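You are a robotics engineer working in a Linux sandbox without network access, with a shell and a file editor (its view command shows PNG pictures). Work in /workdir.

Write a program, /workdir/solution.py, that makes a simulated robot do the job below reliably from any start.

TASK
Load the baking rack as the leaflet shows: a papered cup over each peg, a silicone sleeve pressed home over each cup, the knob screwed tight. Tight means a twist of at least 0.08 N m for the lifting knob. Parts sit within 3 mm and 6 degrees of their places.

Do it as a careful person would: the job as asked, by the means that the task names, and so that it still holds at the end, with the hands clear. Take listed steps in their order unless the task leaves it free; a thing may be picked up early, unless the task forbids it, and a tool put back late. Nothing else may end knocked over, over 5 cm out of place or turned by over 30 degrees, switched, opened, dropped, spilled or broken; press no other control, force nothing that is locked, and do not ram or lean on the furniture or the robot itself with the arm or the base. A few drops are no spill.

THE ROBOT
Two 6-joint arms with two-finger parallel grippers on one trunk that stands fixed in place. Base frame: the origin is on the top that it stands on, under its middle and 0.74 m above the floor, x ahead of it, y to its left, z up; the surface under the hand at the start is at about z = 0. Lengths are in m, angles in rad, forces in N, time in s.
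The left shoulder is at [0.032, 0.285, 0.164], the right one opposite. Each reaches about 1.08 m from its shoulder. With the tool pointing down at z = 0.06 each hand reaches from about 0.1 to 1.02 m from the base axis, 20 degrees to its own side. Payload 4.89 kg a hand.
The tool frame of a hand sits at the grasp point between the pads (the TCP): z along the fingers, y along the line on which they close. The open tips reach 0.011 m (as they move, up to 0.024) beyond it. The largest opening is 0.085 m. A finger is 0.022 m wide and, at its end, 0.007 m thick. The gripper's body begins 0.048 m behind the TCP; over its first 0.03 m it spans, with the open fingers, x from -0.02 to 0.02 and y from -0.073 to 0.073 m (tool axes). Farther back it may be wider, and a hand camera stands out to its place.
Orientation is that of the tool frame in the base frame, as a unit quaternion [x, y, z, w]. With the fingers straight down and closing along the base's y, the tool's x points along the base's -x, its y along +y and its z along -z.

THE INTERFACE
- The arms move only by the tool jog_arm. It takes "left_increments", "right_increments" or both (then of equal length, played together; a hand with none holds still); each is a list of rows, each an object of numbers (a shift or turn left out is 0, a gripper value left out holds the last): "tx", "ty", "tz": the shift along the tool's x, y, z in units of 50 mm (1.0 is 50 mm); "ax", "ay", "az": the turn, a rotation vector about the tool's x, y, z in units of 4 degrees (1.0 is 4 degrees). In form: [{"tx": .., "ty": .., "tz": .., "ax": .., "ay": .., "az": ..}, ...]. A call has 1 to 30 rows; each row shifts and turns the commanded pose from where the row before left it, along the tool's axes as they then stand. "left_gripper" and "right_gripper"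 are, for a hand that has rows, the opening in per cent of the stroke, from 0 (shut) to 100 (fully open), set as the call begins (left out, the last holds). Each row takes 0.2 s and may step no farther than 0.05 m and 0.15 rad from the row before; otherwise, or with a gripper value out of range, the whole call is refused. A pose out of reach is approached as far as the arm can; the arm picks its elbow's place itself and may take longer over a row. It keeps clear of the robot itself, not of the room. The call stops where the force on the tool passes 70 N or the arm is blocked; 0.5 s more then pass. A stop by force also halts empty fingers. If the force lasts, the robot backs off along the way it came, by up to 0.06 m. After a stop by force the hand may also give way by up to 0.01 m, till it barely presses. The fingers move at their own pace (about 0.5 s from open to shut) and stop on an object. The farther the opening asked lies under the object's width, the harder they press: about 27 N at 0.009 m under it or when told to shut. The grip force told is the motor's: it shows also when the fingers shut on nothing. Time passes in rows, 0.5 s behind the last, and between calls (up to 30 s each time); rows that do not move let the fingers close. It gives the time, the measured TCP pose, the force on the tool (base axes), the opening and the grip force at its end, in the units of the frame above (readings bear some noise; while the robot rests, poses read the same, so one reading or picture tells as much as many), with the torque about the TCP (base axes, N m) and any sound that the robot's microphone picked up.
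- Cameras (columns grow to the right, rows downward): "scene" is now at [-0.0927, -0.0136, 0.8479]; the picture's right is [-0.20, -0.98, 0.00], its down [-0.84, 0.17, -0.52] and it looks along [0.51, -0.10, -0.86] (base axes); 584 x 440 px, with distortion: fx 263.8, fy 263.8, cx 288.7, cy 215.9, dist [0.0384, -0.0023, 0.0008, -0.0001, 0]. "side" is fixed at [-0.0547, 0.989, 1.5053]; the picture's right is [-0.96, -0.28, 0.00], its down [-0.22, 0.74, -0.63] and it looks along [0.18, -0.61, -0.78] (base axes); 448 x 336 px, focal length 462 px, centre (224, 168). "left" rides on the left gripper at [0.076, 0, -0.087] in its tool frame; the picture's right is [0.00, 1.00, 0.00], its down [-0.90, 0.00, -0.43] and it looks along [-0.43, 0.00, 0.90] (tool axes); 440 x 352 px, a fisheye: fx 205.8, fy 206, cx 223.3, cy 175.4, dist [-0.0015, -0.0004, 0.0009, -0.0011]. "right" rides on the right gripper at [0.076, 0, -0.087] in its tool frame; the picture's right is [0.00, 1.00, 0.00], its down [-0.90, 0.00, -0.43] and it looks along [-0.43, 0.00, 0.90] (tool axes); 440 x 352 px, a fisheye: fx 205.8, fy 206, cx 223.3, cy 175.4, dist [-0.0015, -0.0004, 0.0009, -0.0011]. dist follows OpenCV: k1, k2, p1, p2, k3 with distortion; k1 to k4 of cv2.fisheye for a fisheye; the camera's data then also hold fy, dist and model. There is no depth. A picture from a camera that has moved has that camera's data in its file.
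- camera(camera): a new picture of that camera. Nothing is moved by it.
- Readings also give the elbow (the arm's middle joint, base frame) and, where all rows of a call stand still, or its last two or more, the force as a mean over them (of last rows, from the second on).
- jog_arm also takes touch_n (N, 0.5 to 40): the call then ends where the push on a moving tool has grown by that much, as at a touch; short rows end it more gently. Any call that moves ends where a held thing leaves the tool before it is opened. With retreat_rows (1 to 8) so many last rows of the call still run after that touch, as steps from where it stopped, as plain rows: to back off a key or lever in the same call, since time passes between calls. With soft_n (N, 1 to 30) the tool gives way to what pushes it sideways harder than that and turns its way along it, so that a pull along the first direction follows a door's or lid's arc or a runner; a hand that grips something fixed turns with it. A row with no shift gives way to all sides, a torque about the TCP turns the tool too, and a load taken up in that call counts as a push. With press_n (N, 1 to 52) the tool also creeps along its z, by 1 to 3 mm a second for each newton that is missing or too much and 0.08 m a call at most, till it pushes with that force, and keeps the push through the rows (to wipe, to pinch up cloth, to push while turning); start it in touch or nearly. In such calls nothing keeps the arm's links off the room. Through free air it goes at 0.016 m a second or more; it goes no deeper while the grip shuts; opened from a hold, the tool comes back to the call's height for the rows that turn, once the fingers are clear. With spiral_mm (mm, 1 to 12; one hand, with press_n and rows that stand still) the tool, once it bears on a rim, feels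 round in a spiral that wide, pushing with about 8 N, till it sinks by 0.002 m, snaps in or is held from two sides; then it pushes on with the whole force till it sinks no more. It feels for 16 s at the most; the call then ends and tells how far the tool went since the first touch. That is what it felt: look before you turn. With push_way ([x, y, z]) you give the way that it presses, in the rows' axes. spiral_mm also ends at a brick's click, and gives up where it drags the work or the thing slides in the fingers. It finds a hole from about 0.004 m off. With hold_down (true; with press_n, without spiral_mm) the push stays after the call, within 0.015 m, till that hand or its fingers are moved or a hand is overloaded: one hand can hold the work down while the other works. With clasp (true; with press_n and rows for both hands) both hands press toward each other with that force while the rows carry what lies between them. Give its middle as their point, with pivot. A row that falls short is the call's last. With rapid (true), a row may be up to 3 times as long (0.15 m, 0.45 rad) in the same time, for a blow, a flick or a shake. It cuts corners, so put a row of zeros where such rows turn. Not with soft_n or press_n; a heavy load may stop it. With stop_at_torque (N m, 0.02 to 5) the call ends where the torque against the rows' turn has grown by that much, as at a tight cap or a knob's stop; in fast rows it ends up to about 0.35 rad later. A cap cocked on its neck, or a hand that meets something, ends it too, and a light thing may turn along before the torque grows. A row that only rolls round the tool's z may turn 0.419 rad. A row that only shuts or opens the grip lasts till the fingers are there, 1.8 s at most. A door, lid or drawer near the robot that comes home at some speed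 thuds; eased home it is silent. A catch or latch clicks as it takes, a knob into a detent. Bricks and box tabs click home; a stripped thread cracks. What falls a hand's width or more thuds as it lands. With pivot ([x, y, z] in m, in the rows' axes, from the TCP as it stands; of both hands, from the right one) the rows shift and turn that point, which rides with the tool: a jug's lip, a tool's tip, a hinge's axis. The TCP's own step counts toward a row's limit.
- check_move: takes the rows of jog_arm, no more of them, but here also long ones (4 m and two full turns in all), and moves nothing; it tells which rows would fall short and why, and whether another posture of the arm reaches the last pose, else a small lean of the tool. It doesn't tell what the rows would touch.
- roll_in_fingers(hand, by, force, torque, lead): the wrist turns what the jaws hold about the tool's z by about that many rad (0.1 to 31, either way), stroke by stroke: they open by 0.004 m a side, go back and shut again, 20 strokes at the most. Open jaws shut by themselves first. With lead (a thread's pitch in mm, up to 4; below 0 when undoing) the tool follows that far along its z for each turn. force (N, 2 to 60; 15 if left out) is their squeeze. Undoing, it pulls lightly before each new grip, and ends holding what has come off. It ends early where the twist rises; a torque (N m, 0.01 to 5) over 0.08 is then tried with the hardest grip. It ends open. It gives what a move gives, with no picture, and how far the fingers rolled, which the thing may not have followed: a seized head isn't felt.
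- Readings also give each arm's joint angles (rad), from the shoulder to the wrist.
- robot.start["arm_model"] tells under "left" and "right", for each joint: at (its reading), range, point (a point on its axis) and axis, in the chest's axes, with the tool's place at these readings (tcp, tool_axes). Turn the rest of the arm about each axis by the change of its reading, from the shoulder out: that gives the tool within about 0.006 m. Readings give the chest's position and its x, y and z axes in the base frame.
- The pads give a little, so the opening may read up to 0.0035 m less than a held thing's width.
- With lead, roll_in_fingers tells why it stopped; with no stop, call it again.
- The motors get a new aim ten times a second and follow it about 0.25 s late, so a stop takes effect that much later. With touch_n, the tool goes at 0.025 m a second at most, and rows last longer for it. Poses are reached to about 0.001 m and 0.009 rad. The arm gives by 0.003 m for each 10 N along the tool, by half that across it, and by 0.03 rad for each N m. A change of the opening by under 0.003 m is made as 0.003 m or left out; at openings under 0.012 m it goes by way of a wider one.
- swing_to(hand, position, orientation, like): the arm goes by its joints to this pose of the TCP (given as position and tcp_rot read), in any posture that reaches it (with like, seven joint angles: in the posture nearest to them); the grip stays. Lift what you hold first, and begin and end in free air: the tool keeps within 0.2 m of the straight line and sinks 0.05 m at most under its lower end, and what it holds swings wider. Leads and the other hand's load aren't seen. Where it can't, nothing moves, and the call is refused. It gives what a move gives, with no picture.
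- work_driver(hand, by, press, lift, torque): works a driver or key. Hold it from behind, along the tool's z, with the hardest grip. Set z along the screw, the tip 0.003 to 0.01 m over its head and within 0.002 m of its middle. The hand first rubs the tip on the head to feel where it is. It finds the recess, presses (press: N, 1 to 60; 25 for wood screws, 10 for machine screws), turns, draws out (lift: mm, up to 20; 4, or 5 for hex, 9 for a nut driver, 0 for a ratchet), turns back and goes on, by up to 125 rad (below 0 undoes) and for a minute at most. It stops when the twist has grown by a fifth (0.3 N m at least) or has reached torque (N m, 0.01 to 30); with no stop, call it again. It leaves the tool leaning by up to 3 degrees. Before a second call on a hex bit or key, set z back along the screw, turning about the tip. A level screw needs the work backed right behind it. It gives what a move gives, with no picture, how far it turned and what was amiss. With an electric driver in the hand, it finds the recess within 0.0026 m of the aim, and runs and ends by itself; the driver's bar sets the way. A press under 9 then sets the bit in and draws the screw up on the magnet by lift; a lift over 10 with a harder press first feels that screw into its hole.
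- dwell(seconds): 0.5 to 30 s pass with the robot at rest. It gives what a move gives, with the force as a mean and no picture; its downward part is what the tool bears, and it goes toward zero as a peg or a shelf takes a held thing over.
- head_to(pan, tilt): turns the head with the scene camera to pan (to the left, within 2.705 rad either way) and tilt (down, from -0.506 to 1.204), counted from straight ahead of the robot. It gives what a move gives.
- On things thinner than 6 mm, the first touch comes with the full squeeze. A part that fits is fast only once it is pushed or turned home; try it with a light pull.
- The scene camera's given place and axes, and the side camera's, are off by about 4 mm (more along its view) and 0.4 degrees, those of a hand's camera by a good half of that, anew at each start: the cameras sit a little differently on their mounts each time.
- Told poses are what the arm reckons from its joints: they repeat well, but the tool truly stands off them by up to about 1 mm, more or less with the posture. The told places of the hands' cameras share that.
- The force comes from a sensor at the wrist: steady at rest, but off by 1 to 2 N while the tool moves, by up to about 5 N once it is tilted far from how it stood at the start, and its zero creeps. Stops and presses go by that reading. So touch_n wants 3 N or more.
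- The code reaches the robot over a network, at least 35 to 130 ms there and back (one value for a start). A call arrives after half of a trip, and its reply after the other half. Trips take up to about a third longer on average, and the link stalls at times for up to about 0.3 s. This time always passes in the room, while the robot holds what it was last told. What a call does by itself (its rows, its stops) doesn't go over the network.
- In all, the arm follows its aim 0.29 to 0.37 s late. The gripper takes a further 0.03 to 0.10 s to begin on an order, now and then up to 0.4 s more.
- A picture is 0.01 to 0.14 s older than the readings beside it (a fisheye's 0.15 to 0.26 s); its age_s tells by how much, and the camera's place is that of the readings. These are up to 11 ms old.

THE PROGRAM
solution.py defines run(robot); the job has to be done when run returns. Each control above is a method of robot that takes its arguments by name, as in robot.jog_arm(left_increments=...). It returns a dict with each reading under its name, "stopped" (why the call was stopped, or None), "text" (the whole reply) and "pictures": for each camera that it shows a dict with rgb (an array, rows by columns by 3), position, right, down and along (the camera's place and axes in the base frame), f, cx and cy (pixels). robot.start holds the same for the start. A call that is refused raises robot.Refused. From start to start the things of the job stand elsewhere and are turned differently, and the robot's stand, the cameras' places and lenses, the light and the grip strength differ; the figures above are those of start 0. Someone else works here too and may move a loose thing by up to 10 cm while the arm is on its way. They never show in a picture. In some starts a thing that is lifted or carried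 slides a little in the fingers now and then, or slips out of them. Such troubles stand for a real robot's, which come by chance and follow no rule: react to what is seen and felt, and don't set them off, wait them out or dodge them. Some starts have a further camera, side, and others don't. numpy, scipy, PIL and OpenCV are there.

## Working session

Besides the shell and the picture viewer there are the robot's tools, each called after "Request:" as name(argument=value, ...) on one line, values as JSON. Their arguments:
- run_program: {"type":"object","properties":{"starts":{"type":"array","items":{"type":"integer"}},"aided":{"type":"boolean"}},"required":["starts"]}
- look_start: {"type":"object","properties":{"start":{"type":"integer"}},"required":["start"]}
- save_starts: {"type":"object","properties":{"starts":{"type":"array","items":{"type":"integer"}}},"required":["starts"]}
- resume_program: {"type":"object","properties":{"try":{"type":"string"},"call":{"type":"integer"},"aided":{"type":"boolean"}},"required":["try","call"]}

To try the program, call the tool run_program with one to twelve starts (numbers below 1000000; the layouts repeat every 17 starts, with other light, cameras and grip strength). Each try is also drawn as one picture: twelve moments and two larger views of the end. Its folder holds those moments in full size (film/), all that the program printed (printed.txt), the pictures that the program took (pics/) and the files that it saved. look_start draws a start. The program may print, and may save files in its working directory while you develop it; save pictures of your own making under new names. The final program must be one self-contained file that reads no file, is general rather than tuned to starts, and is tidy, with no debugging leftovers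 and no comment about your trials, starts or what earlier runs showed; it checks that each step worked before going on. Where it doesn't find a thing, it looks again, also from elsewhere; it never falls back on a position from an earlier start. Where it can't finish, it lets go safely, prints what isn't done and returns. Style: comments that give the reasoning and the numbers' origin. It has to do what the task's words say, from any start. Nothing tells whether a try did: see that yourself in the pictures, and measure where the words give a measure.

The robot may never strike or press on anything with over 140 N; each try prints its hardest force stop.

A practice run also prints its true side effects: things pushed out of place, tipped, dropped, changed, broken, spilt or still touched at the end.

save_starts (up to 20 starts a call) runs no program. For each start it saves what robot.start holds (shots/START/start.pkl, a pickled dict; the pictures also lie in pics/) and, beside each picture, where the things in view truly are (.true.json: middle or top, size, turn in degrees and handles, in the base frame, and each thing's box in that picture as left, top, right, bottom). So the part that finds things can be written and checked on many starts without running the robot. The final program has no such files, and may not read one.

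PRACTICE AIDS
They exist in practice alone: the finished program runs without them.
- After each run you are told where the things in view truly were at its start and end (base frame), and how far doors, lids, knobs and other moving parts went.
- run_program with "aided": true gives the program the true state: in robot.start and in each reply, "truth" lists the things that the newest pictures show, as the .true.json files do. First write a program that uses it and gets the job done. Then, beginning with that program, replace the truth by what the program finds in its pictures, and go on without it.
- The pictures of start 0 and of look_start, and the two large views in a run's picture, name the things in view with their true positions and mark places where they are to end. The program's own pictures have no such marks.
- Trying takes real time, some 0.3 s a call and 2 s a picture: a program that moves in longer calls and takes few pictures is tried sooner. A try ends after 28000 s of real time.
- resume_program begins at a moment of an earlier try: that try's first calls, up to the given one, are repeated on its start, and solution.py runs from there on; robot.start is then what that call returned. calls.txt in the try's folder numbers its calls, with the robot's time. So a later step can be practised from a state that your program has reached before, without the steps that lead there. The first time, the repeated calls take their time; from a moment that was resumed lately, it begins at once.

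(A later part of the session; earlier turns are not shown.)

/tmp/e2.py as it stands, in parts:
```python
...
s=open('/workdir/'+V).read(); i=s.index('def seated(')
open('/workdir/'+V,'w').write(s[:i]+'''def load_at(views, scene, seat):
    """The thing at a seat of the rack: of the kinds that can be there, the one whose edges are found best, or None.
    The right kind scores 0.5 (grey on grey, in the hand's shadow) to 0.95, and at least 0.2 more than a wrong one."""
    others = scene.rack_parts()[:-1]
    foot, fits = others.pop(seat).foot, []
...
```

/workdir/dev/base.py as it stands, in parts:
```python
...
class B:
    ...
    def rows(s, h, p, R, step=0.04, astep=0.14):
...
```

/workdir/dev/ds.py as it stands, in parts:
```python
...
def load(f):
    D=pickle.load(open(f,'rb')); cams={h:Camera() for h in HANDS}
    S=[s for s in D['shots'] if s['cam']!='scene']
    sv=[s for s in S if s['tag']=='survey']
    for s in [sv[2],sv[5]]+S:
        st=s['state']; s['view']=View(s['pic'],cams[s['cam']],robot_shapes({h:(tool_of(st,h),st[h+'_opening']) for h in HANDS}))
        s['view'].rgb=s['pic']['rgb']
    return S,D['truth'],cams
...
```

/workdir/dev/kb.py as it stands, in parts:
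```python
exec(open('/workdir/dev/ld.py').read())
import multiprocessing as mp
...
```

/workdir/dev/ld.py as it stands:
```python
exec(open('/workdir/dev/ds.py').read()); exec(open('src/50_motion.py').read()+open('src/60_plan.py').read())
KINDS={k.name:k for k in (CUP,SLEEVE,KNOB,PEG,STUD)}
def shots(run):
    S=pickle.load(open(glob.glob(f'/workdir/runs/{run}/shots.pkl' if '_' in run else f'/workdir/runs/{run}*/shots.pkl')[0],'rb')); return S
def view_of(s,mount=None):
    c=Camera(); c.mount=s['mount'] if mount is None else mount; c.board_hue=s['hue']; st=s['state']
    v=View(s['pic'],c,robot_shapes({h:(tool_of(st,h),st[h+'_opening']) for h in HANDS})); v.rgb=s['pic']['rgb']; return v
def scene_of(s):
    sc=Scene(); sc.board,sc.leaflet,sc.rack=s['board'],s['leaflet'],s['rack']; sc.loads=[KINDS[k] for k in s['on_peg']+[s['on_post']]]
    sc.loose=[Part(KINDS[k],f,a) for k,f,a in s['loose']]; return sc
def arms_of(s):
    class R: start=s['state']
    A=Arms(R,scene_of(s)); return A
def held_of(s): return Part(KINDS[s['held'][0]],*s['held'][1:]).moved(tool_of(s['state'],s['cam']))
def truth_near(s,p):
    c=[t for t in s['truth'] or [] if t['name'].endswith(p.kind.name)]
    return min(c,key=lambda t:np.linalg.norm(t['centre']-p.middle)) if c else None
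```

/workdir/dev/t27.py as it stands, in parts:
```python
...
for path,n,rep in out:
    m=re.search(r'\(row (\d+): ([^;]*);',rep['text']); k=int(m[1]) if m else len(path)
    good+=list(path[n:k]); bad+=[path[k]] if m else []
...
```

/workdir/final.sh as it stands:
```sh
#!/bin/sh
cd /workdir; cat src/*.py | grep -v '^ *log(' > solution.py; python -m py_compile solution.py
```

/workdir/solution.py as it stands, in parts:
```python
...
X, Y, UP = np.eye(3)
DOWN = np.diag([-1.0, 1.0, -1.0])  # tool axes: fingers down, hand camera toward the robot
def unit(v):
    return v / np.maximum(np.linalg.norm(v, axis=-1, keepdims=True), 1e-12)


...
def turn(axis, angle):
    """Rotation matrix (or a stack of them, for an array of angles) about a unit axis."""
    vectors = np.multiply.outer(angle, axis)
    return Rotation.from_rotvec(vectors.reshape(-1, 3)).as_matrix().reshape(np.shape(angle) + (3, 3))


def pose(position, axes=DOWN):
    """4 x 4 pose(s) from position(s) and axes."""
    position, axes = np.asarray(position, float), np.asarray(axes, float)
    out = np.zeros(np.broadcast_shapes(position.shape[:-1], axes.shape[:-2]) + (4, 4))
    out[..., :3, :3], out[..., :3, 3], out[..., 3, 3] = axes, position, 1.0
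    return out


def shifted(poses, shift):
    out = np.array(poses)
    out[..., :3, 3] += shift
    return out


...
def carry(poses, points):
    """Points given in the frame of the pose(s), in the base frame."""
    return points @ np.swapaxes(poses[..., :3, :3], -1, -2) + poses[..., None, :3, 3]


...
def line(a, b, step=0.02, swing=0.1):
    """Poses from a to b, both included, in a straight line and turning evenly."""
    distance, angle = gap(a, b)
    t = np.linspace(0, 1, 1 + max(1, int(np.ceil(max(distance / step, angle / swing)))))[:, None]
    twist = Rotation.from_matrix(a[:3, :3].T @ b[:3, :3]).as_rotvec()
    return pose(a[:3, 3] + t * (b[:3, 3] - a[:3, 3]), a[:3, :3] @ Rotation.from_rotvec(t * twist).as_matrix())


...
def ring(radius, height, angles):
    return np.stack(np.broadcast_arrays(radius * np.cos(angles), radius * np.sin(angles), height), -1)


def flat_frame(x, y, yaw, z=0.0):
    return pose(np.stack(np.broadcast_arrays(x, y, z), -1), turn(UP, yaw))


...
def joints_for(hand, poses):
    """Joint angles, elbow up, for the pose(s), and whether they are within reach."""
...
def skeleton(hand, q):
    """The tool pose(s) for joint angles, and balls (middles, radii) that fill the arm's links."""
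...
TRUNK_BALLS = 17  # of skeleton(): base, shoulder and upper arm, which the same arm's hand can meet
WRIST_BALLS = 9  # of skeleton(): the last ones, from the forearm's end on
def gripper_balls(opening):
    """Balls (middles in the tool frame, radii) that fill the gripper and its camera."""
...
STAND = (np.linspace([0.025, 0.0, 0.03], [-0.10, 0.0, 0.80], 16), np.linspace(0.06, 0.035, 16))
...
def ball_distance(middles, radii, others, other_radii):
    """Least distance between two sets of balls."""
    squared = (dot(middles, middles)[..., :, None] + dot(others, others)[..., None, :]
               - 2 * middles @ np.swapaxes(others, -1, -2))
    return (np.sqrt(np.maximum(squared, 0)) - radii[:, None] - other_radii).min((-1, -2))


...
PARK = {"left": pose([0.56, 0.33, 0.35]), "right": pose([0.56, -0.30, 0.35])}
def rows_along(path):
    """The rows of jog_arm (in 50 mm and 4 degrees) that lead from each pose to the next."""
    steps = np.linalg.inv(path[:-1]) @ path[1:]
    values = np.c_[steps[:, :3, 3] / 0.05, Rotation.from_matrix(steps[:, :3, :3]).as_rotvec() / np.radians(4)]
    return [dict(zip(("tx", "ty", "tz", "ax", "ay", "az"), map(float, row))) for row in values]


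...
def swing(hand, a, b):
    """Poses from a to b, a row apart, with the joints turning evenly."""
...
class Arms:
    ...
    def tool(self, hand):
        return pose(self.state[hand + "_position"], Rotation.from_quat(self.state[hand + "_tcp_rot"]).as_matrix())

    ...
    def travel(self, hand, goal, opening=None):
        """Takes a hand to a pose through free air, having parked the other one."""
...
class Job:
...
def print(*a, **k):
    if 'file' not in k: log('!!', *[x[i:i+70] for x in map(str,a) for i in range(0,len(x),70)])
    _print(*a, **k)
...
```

```bash
cd /workdir && for s in 502 504 508 512; do echo == $s; grep -A1 'knob' runs/039_start$s/log.txt | grep -v '^--' | grep -E 'close|plan|grip|held|lower|probe|!!' | cut -c1-150 | head -16; done; grep -B6 -A6 '47 mm' runs/039_start508/log.txt | cut -c1-220
```

```text
== 502
76s c40 p12 close <cup [369, 146, 39] 0d> 0.807 [0.9083] [1]
461s c277 p54 close <knob [149, -109, 10] 180d> 0.9015 [0.8985] [1]
461s c277 p54 plan right 135 None
467s c280 p54 grip right knob 135 0.0319 None
475s c284 p55 held 0.4981 [0.0003 -0.0001 0.0011] 0 <knob [230, -139, 47] 90d>
480s c287 p55 lower 0.0003 True [-0.4 0.5 0.8]
493s c295 p57 close <knob [228, -138, 27] 88d> 0.9138 [0.9091] [1]
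493s c295 p57 plan right 45 None
498s c298 p57 grip right knob 45 0.0312 None
507s c302 p58 held 0.7974 [-0.0022 0.0005 0.0024] 0 <knob [290, -159, 42] 0d>
512s c305 p58 lower 0.001 True [0.5 -0.7 -0.1]
525s c313 p60 close <knob [289, -160, 21] 0d> 0.9049 [0.9064] [1]
525s c313 p60 plan right 0 4
531s c316 p60 grip right knob 0 0.0312 None
544s c321 p61 held 0.6626 [-0.0016 0.0004 -0.0005] 0 <knob [310, -1, 141] 0d>
588s c344 p62 grip right knob 0 0.0317 None
== 504
77s c40 p12 close <cup [147, 186, 38] 0d> 0.8651 [0.8672] [0.6529]
520s c300 p57 close <knob [151, -205, 21] 0d> 0.9326 [0.9091] [1]
520s c300 p57 plan right 30 None
526s c303 p57 grip right knob 30 0.032 None
531s c307 p58 held 0.95 [-0.0007 -0.0002 0.0003] 0 <knob [300, -210, 41] 0d>
536s c310 p58 lower -0.0004 True [0 -0.5 -0.2]
548s c318 p60 close <knob [300, -211, 22] 0d> 0.9131 [0.909] [1]
548s c318 p60 plan right 0 4
554s c321 p60 grip right knob 0 0.032 None
565s c326 p61 held 0.616 [-0.002 -0.0003 -0.0016] 0 <knob [261, -50, 141] 0d>
611s c349 p62 grip right knob 0 0.0316 None
715s c398 p64 !! The rack is loaded.
== 508
84s c41 p12 close <cup [336, 139, 38] 0d> 0.8436 [0.909] [1]
277s c157 p36 close <cup [228, 148, 31] 99d> 0.7997 [0.9006] [1]
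341s c191 p45 close <cup [389, 121, 31] 97d> 0.781 [0.8901] [1]
609s c353 p76 close <sleeve [497, -444, 24] 96d> 0.8261 [0.8528] [1]
702s c409 p86 close <knob [446, -170, 10] 0d> 0.8988 [0.9091] [1]
702s c409 p86 plan right 0 4
708s c412 p86 grip right knob 0 0.0319 None
717s c416 p87 held 0.6151 [-0 -0.0003 -0.001] 0 <knob [310, 1, 142] 0d>
755s c433 p88 grip right knob 0 0.0317 None
858s c480 p90 !! The rack is loaded.
== 512
76s c40 p12 close <cup [309, 142, 38] 0d> 0.8391 [0.9074] [1]
426s c246 p48 close <knob [325, -343, 14] 26d> 0.8278 [0.7938] [1]
426s c246 p48 plan right 30 None
432s c249 p48 grip right knob 30 0.031 None
437s c253 p49 held 0.8919 [0.0001 -0.0001 0.0007] 0 <knob [310, -200, 41] 0d>
442s c256 p49 lower 0.0004 True [0.2 0.1 1.9]
454s c264 p51 close <knob [311, -200, 22] 0d> 0.8671 [0.9072] [1]
454s c264 p51 plan right 0 4
460s c267 p51 grip right knob 0 0.031 None
471s c272 p52 held 0.354 [-0.0005 0.0003 -0.0005] 0 <knob [310, -1, 141] 0d>
508s c289 p53 grip right knob 0 0.0317 None
612s c335 p55 !! The rack is loaded.
215s c122 p27 grip left cup 45 0.0396 None
217s c124 p27 fell 25 0 r as the arm can: row 1 (row 1: the arm would meet the robot 's body; short by 0.035 m and 0.0 rad) 
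217s c124 p27 short left [-0.6212 -0.0109 -0.7836 -0.0179 0.9998 0.0002 0.7835 0.0142 -0.6213 0.2115 0.1483 0.0556] [0.3517 -0.049 0.1147] 0.0396
218s c125 p27 fell 25 0 r as the arm can: row 1 (row 1: the arm would meet the robot 's body; short by 0.029 m and 0.0 rad) 
218s c125 p27 short left [-0.6212 -0.0109 -0.7836 -0.0179 0.9998 0.0002 0.7835 0.0142 -0.6213 0.2115 0.1483 0.0556] [0.238 0.148 0.0942] 0.0396
220s c126 p27 lower 0.0307 True [-1.1 2.7 2.7]
223s c128 p27 !! Mishap: the left hand ended 47 mm from its goal.
241s c141 p31 fit_rack 0.791 [0.3101 0.0005]
252s c150 p34 fit_rack 0.751 [0.3101 0.0007]
252s c150 p34 load_at 0 [0.1803 0.7516 0.3299]
252s c150 p34 load_at 1 [0.1868 0.7755 0.3215]
252s c150 p34 load_at 2 [0.0834 0.6622 0.3221]
252s c150 p34 load_at 3 [0.716 0.0405 0.0569]
```

```bash
cd /workdir && grep -B14 -A1 '47 mm' runs/039_start508/log.txt | cut -c1-260; grep -n "log(" src/50_motion.py; grep -h 'would meet' runs/0[123]*/log.txt | sed 's/.*would meet//' | cut -c1-40 | sed 's/;.*//' | sort | uniq -c; grep -l 'would meet' runs/0[123]*/log.txt; cat dev/probe_self.py | head -50
```

```text
172s c95 p22 confirm <cup [273, -39, 48] 0d>
181s c101 p24 close <cup [151, 233, 20] 94d> 0.6848 [0.722] [0.7544]
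181s c101 p24 plan left 96 None
187s c104 p24 grip left cup 96 0.0408 None
192s c108 p25 held 0.8216 [0.0025 -0.0001 0.0008] 3.567 <cup [230, 139, 69] 96d>
198s c111 p25 lower -0.0001 True [0.4 0.5 1]
210s c119 p27 close <cup [228, 149, 30] 96d> 0.6931 [0.4576] [0.7627]
210s c119 p27 plan left 45 3
215s c122 p27 grip left cup 45 0.0396 None
217s c124 p27 fell 25 0 r as the arm can: row 1 (row 1: the arm would meet the robot 's body; short by 0.035 m and 0.0 rad) 
217s c124 p27 short left [-0.6212 -0.0109 -0.7836 -0.0179 0.9998 0.0002 0.7835 0.0142 -0.6213 0.2115 0.1483 0.0556] [0.3517 -0.049 0.1147] 0.0396
218s c125 p27 fell 25 0 r as the arm can: row 1 (row 1: the arm would meet the robot 's body; short by 0.029 m and 0.0 rad) 
218s c125 p27 short left [-0.6212 -0.0109 -0.7836 -0.0179 0.9998 0.0002 0.7835 0.0142 -0.6213 0.2115 0.1483 0.0556] [0.238 0.148 0.0942] 0.0396
220s c126 p27 lower 0.0307 True [-1.1 2.7 2.7]
223s c128 p27 !! Mishap: the left hand ended 47 mm from its goal.
241s c141 p31 fit_rack 0.791 [0.3101 0.0005]
175:                log("fell", len(path), first, *[" ".join(l for l in self.state["text"].split("\n") if "reach" in l)[40:][i:i + 60] for i in range(0, 180, 60)]) if not stopped and len(path) > 5 else 0
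199:            log("short", hand, self.tool(hand)[:3].T, goal[:3, 3], self.opening(hand))
      2  the robot 's body
runs/039_start508/log.txt


def run(robot):
    import pickle
    job = Job(robot); arms = job.arms; hand = "right"
    job.scene.leaflet = flat_frame(0.55, 0.0, 0.0)
    arms.travel("left", PARK["left"], 0.03); arms.travel("right", PARK["right"], 0.03)
    rng = np.random.default_rng(1); out = []
    def own(poses):
        q, ok = joints_for(hand, poses); tool, arm, ar = skeleton(hand, q); l, gr = gripper_balls(0.03)
        outer, r = np.concatenate([arm[:, -WRIST_BALLS:], carry(tool, l)], 1), np.r_[ar[-WRIST_BALLS:], gr]
        return np.where(ok, ball_distance(outer, r, arm[:, :TRUNK_BALLS], ar[:TRUNK_BALLS]), -1)
    while len(out) < 260:
        a = rng.uniform(0, 6.28)
        axes = turn(ring(1.0, 0.0, a), abs(rng.normal(0, 0.35))) @ turn(UP, rng.uniform(0, 6.28)) @ DOWN
        goal = pose([rng.uniform(0.08, 0.30), rng.uniform(-0.5, -0.08), rng.uniform(0.03, 0.16)], axes)
        g = own(goal[None])[0]
        if not 0.0 < g < 0.03: continue
        out_dir = unit((goal[:3, 3] - SHOULDER) * [1, 1, 0])
        top = shifted(goal, 0.07 * out_dir + 0.05 * UP) if len(out) % 2 else shifted(goal, 0.14 * UP + 0.03 * out_dir)
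        if own(top[None])[0] < 0.055: continue
        first = swing(hand, arms.tool(hand), top)
        if own(first).min() < 0.05: continue
        first = first[np.unique(np.linspace(0, len(first) - 1, 10).astype(int))]
        down = line(top, goal, np.linalg.norm(top[:3, 3] - goal[:3, 3]) / 19.5)
        path = np.concatenate([first, down[1:]])
        try: reply = robot.check_move(right_increments=rows_along(path))
        except robot.Refused as e: reply = {"text": "refused " + str(e)}
        out.append((path, len(first), {k: v for k, v in reply.items() if k in ("text", "stopped")}))
    pickle.dump(out, open("self.pkl", "wb"))
    for o in out[:4]: print(o[2]["text"][:500])
```

```bash
cd /workdir && cat > dev/probe_body.py <<'E'


def run(robot):
    import pickle
    job = Job(robot); arms = job.arms; hand = "right"
    job.scene.leaflet = flat_frame(0.55, 0.0, 0.0)
    arms.travel("left", PARK["left"], 0.03); arms.travel("right", PARK["right"], 0.03)
    rng = np.random.default_rng(1); out = []
    def gaps(poses):
        q, ok = joints_for(hand, poses); tool, arm, ar = skeleton(hand, q); l, gr = gripper_balls(0.03)
        outer, r = np.concatenate([arm[:, TRUNK_BALLS:], carry(tool, l)], 1), np.r_[ar[TRUNK_BALLS:], gr]
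        f = slice(-WRIST_BALLS - len(l), None)
        return np.where(ok, ball_distance(outer[:, f], r[f], arm[:, :TRUNK_BALLS], ar[:TRUNK_BALLS]), -1), ball_distance(outer, r, *STAND)
    n = 0
    while len(out) < 200 and n < 200000:
        n += 1
        a = rng.uniform(0, 6.28)
        axes = turn(ring(1.0, 0.0, a), rng.uniform(0, 0.97)) @ turn(UP, rng.uniform(0, 6.28)) @ DOWN
        goal = pose([rng.uniform(0.05, 0.30), rng.uniform(-0.25, 0.2), rng.uniform(0.03, 0.2)], axes)
        o, g = gaps(goal[None])
        if not (-0.01 < g[0] < 0.015 and o[0] > 0.05): continue
        top = shifted(goal, 0.14 * unit(np.array([1.0, rng.normal(-0.3, 0.4), 0])) + 0.02 * UP)
        o, g = gaps(top[None])
        if o[0] < 0.055 or g[0] < 0.1: continue
        first = swing(hand, arms.tool(hand), top)
        o, g = gaps(first)
        if o.min() < 0.05 or g.min() < 0.09: continue
        first = first[np.unique(np.linspace(0, len(first) - 1, 10).astype(int))]
        down = line(top, goal, np.linalg.norm(top[:3, 3] - goal[:3, 3]) / 19.5)
        if gaps(down)[0].min() < 0.045: continue
        path = np.concatenate([first, down[1:]])
        try: reply = robot.check_move(right_increments=rows_along(path))
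        except robot.Refused as e: reply = {"text": "refused " + str(e)}
        out.append((path, len(first), {k: v for k, v in reply.items() if k in ("text", "stopped")}))
    pickle.dump(out, open("self.pkl", "wb"))
    for o in out[:3]: print(o[2]["text"][:300])
E
cat src/*.py | grep -v '^ *log(' > solution.py; cat dev/probe_body.py >> solution.py
```

```text
(no output)
```

Request:
run_program(starts=[0], aided=true)

```text
start 0: the program ran to its end; ended at 16 s after 202 calls; force stops 0; side effects: none; picture: runs/040_start0/film.png
truly, at the start (base frame, m): papered shot cup middle [0.206, 0.29, 0.039], turned 83.0 degrees; papered shot cup middle [0.173, 0.187, 0.033], turned 163.0 degrees; papered shot cup middle [0.35, 0.322, 0.039], turned -124.0 degrees; papered shot cup middle [0.337, 0.241, 0.039], turned -60.0 degrees; silicone sleeve middle [0.24, -0.15, 0.037], turned -170.0 degrees; silicone sleeve middle [0.452, -0.087, 0.026], turned -127.0 degrees; silicone sleeve middle [0.33, -0.358, 0.026], turned -92.0 degrees; silicone sleeve middle [0.446, -0.268, 0.032], turned 160.0 degrees; lifting knob middle [0.231, -0.347, 0.011], turned -10.0 degrees; baking rack leaflet middle [0.618, -0.069, 0.133], turned -91.0 degrees; baking rack middle [0.31, 0.0, 0.061], turned -90.0 degrees; baking work board middle [0.31, 0.0, 0.006], turned -90.0 degrees
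truly, at the end (base frame, m): papered shot cup middle [0.206, 0.29, 0.039], turned 83.0 degrees; papered shot cup middle [0.173, 0.187, 0.033], turned 163.0 degrees; papered shot cup middle [0.35, 0.322, 0.039], turned -124.0 degrees; papered shot cup middle [0.337, 0.241, 0.039], turned -60.0 degrees; silicone sleeve middle [0.24, -0.15, 0.037], turned -170.0 degrees; silicone sleeve middle [0.452, -0.087, 0.026], turned -127.0 degrees; silicone sleeve middle [0.33, -0.358, 0.026], turned -92.0 degrees; silicone sleeve middle [0.446, -0.268, 0.032], turned 160.0 degrees; lifting knob middle [0.231, -0.347, 0.011], turned -10.0 degrees; baking rack leaflet middle [0.618, -0.069, 0.133], turned -91.0 degrees
every row is in reach
every row is in reach
every row is in reach
```

```bash
cd /workdir && cat > /tmp/an.py <<'E'
exec(open('/workdir/dev/ld.py').read())
import re,collections
O=pickle.load(open('runs/040_start0/self.pkl','rb')); hand='right'
print(collections.Counter(re.sub(r'[\d.]+','#',o[2]['text'])[:110] for o in O).most_common(6))
l,gr=gripper_balls(.03); rows=[]
for path,n,rep in O:
    m=re.search(r'row (\d+)',rep['text'])
    k=int(m.group(1)) if m else len(path)-1
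    q,_=joints_for(hand,path[k][None]); tool,arm,ar=skeleton(hand,q)
    outer,r=np.concatenate([arm[0,TRUNK_BALLS:],carry(tool[0],l)]),np.r_[ar[TRUNK_BALLS:],gr]
    d=np.linalg.norm(outer[:,None]-STAND[0],axis=2)-r[:,None]-STAND[1]; b=d.min(1).argmin()
    rows.append((bool(m),round(d.min(),3),int(b),outer[b].round(3),k,rep['text'][-90:] if m else ''))
for r in sorted([r for r in rows if r[0]],key=lambda r:-r[1])[:40]: print(r)
print(len([r for r in rows if r[0]]))
ok=np.array([r[1] for r in rows if not r[0]]); print(len(ok),np.percentile(ok,[0,25,50]))
for r in sorted([r for r in rows if not r[0]],key=lambda r:r[1])[:14]: print(r)
# the refused case
T=pose([0.2115,0.1483,0.0556],np.array([[-0.6212,-0.0109,-0.7836],[-0.0179,0.9998,0.0002],[0.7835,0.0142,-0.6213]]).T)
q,_=joints_for('left',T[None]); tool,arm,ar=skeleton('left',q); print(q); print(np.c_[arm[0],ar][TRUNK_BALLS:].round(3))
print(ball_distance(arm[0],ar,*STAND))
E
python /tmp/an.py
```

```text
[('every row is in reach', 195), ('right hand would fall short: row #, # (row #: the arm would meet the other arm; short by # m and # rad; no cle', 1), ('right hand would fall short: row #, #, #, #, #, #, #, #, #, #, #, #, #, #, #, #, #, #, #, #, # (row #: the arm', 1), ('right hand would fall short: row #, #, #, #, #, #, #, # (row #: the arm would meet the other arm; short by # m', 1), ('right hand would fall short: row #, #, #, #, #, #, #, #, #, #, #, # (row #: the arm would meet the other arm; ', 1), ('right hand would fall short: row #, #, #, #, #, #, #, #, #, #, #, #, #, #, #, # (row #: the arm would meet the', 1)]
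(True, np.float64(0.11), 2, array([-0.003, -0.203,  0.553]), 9, 'se from here; it does with the tool turned by [0.436, 0.297, 0.0] rad about the base axes)')
(True, np.float64(0.082), 15, array([0.153, 0.042, 0.302]), 14, 'from here; it does with the tool turned by [0.489, 0.192, -0.017] rad about the base axes)')
(True, np.float64(0.054), 15, array([0.093, 0.086, 0.34 ]), 18, ' from here; it does with the tool turned by [0.489, 0.175, 0.087] rad about the base axes)')
(True, np.float64(0.034), 15, array([0.083, 0.079, 0.295]), 22, 'se from here; it does with the tool turned by [0.262, 0.0, 0.052] rad about the base axes)')
(True, np.float64(0.018), 26, array([0.083, 0.029, 0.192]), 28, 'from here; it does with the tool turned by [0.017, 0.192, -0.175] rad about the base axes)')
5
195 [-0.01  -0.002  0.004]
(False, np.float64(-0.01), 34, array([0.078, 0.005, 0.024]), 29, '')
(False, np.float64(-0.01), 15, array([ 0.089, -0.029,  0.156]), 29, '')
(False, np.float64(-0.009), 24, array([0.056, 0.021, 0.246]), 29, '')
(False, np.float64(-0.009), 24, array([ 0.056, -0.042,  0.185]), 29, '')
(False, np.float64(-0.009), 41, array([0.076, 0.018, 0.041]), 29, '')
(False, np.float64(-0.009), 24, array([ 0.055, -0.021,  0.222]), 29, '')
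(False, np.float64(-0.008), 34, array([ 0.068, -0.018,  0.061]), 29, '')
(False, np.float64(-0.008), 24, array([0.068, 0.042, 0.125]), 29, '')
(False, np.float64(-0.008), 20, array([0.085, 0.001, 0.208]), 29, '')
(False, np.float64(-0.008), 18, array([ 0.04 , -0.063,  0.273]), 29, '')
(False, np.float64(-0.008), 44, array([0.058, 0.042, 0.047]), 29, '')
(False, np.float64(-0.008), 15, array([0.067, 0.017, 0.275]), 29, '')
(False, np.float64(-0.007), 41, array([ 0.071, -0.011,  0.084]), 29, '')
(False, np.float64(-0.007), 26, array([ 0.082, -0.009,  0.076]), 29, '')
[[1.205  0.3817 2.7775 3.565  2.399  1.0424]]
[[ 0.089  0.261  0.558  0.057]
 [ 0.034  0.241  0.558  0.057]
 [-0.021  0.22   0.558  0.057]
 [ 0.117  0.272  0.558  0.042]
 [ 0.116  0.273  0.509  0.042]
 [ 0.116  0.274  0.46   0.042]
 [ 0.116  0.275  0.411  0.042]
 [ 0.115  0.275  0.362  0.042]
 [ 0.115  0.276  0.313  0.042]
 [ 0.115  0.277  0.264  0.042]
 [ 0.114  0.278  0.215  0.042]
 [ 0.114  0.279  0.166  0.042]
 [ 0.126  0.283  0.166  0.042]
 [ 0.081  0.266  0.166  0.042]
 [ 0.035  0.248  0.166  0.042]
 [-0.011  0.231  0.166  0.042]
 [ 0.002  0.196  0.182  0.042]
 [ 0.025  0.136  0.21   0.042]
 [ 0.006  0.145  0.218  0.042]
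 [ 0.041  0.145  0.19   0.042]
 [ 0.077  0.146  0.162  0.042]]
0.043990229420129166
```

```bash
cd /workdir && cat > /tmp/an2.py <<'E'
exec(open('/workdir/dev/ld.py').read())
S=shots('039_start508'); s=S[26]; A=arms_of(s); h='left'
print(A.tool(h)[:3,3], s['state']['left_joint angles'])
T=pose([0.2115,0.1483,0.0556],np.array([[-0.6212,-0.0109,-0.7836],[-0.0179,0.9998,0.0002],[0.7835,0.0142,-0.6213]]).T)
l,gr=gripper_balls(.04)
for dz in (-.02,-.01,0,.01,.02,.03):
    P=shifted(T,dz*UP)[None]; q,ok=joints_for(h,P); tool,arm,ar=skeleton(h,q)
    outer,r=np.concatenate([arm[:,TRUNK_BALLS:],carry(tool,l)],1),np.r_[ar[TRUNK_BALLS:],gr]; f=slice(-WRIST_BALLS-len(l),None)
    print(dz,q[0],ok,ball_distance(outer[:,f],r[f],arm[:,:TRUNK_BALLS],ar[:TRUNK_BALLS]),ball_distance(outer,r,*STAND))
st=pickle.load(open(glob.glob('shots/*/start.pkl')[0],'rb'))
print([j['range'] for j in st['arm_model']['left']['joints']] if 'joints' in st['arm_model']['left'] else st['arm_model']['left'])
E
python /tmp/an2.py; grep -n 'p2[567] ' runs/039_start508/log.txt | cut -c1-200 | head -20
```

```text
[0.157  0.1411 0.0864] [1.414, 0.07, 0.0, 2.724, 2.988, 2.445, 1.321]
-0.02 [1.205  0.5131 2.7749 3.6939 2.399  1.0424] [ True] [0.0405] [0.0417]
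-0.01 [1.205  0.4477 2.777  3.6306 2.399  1.0424] [ True] [0.0416] [0.0425]
0 [1.205  0.3817 2.7775 3.565  2.399  1.0424] [ True] [0.041] [0.044]
0.01 [1.205  0.3157 2.7762 3.4978 2.399  1.0424] [ True] [0.0402] [0.0459]
0.02 [1.205  0.2504 2.7733 3.4295 2.399  1.0424] [ True] [0.04] [0.0451]
0.03 [1.205  0.1861 2.7687 3.3607 2.399  1.0424] [ True] [0.0405] [0.0451]
{'at': [-0.02618, 0.08919, 0.0, 1.52437, 1.61408, 1.57045, -0.02618], 'range': [[-2.96706, 2.96706], [-1.65806, 1.95477], [0.0, 0.0], [0.03491, 2.86234], [-1.15192, 4.76475], [-2.96706, 2.96706], [-3.05433, 3.05433]], 'point': [[0.06, 0.42, 0.0], [0.0636, 0.282, 0.0], [0.0636, 0.282, 0.0], [0.098, 0.414, 0.4233], [0.4895, 0.4243, 0.4066], [0.4929, 0.2973, 0.4066], [0.5929, 0.2999, 0.3066]], 'axis': [[0.0, 0.0, -1.0], [-0.0262, 0.9997, 0.0], [0.0, 0.0, 0.0], [-0.0262, 0.9997, 0.0], [0.0262, -0.9997, 0.0], [0.9997, 0.0262, 0.0005], [-0.0005, 0.0004, 1.0]], 'slides': [False, False, False, False, False, False, False], 'tcp': [0.5929, 0.2998, 0.1646], 'tool_axes': [[-1.0, 0.0, -0.0005], [0.0, 1.0, -0.0004], [0.0005, -0.0004, -1.0]]}
35:192s c108 p25 held 0.8216 [0.0025 -0.0001 0.0008] 3.567 <cup [230, 139, 69] 96d>
36:198s c111 p25 lower -0.0001 True [0.4 0.5 1]
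37:210s c119 p27 close <cup [228, 149, 30] 96d> 0.6931 [0.4576] [0.7627]
38:210s c119 p27 plan left 45 3
39:215s c122 p27 grip left cup 45 0.0396 None
40:217s c124 p27 fell 25 0 r as the arm can: row 1 (row 1: the arm would meet the robot 's body; short by 0.035 m and 0.0 rad) 
41:217s c124 p27 short left [-0.6212 -0.0109 -0.7836 -0.0179 0.9998 0.0002 0.7835 0.0142 -0.6213 0.2115 0.1483 0.0556] [0.3517 -0.049 0.1147] 0.0396
42:218s c125 p27 fell 25 0 r as the arm can: row 1 (row 1: the arm would meet the robot 's body; short by 0.029 m and 0.0 rad) 
43:218s c125 p27 short left [-0.6212 -0.0109 -0.7836 -0.0179 0.9998 0.0002 0.7835 0.0142 -0.6213 0.2115 0.1483 0.0556] [0.238 0.148 0.0942] 0.0396
44:220s c126 p27 lower 0.0307 True [-1.1 2.7 2.7]
45:223s c128 p27 !! Mishap: the left hand ended 47 mm from its goal.
```

```bash
cd /workdir && ./final.sh; grep -n '.\{121,\}' solution.py; diff dev/final_v2.py solution.py; cp solution.py dev/final_v3.py
```

```text
13a14
> from collections import Counter
845a847,849
> # A knob that slips may land on its rim and roll like a wheel, the farther the higher it fell.
> # So it is lifted just clear of the board's edge, and carried with no more than this much room.
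> LIFT, SKIM = {CUP: 0.04, SLEEVE: 0.04, KNOB: 0.02}, 0.008
961a966,968
>         if best is not None and self.held[hand] is not None and self.held[hand].kind is KNOB:
>             low = self.lowered(hand, best, opening)
>             return low if room(low) > min(SKIM / 2, most, *at_ends) else best
963a971,984
>     def lowered(self, hand, path, opening):
>         """The path brought down, between its ends, as far as there is room."""
>         heights = path[:, 2, 3]
>         levels = np.minimum(np.arange(heights.max(), 0.0, -0.004)[:, None], heights)
>         tried = np.concatenate([shifted(path, (level - heights)[:, None] * UP) for level in levels])
>         clear = self.clearance(hand, tried, opening, held=self.held[hand]).reshape(levels.shape) > SKIM
>         lowest = np.where(clear.cumprod(0), levels, heights).min(0)
>         lowest = np.minimum(ndimage.maximum_filter1d(lowest, 3), heights)  # a row early, as the arm cuts corners
>         low = [path[0]]
>         for stop in (*shifted(path, (lowest - heights)[:, None] * UP)[1:-1], path[-1]):
>             if max(gap(low[-1], stop)) > 1e-4:
>                 low.extend(line(low[-1], stop, 1.05 * ROW_STEP, 1.05 * ROW_TURN)[1:])
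>         return np.array(low) if len(low) > 1 else path
> 
1250a1272
> MOST_REPEATS = 7  # of one mishap with the job no further on; by then it is no chance
1402c1424,1425
<         goal, rise = arms.held[hand].moved(place), 0.04 if seat is None else scene.loads[seat].height + 0.02
---
>         goal = arms.held[hand].moved(place)
>         rise = LIFT[grip.kind] if seat is None else scene.loads[seat].height + 0.02
1459c1482
<             arms.straight(hand, shifted(plan.pick, 0.04 * UP), step=0.01)
---
>             arms.straight(hand, shifted(plan.pick, LIFT[part.kind] * UP), step=0.01)
1633a1657
>         mishaps = Counter()
1639a1664
>                 mishaps[(str(trouble), *self.undone())] += 1
1641c1666
<             if not self.undone():
---
>             if not self.undone() or MOST_REPEATS in mishaps.values():
```

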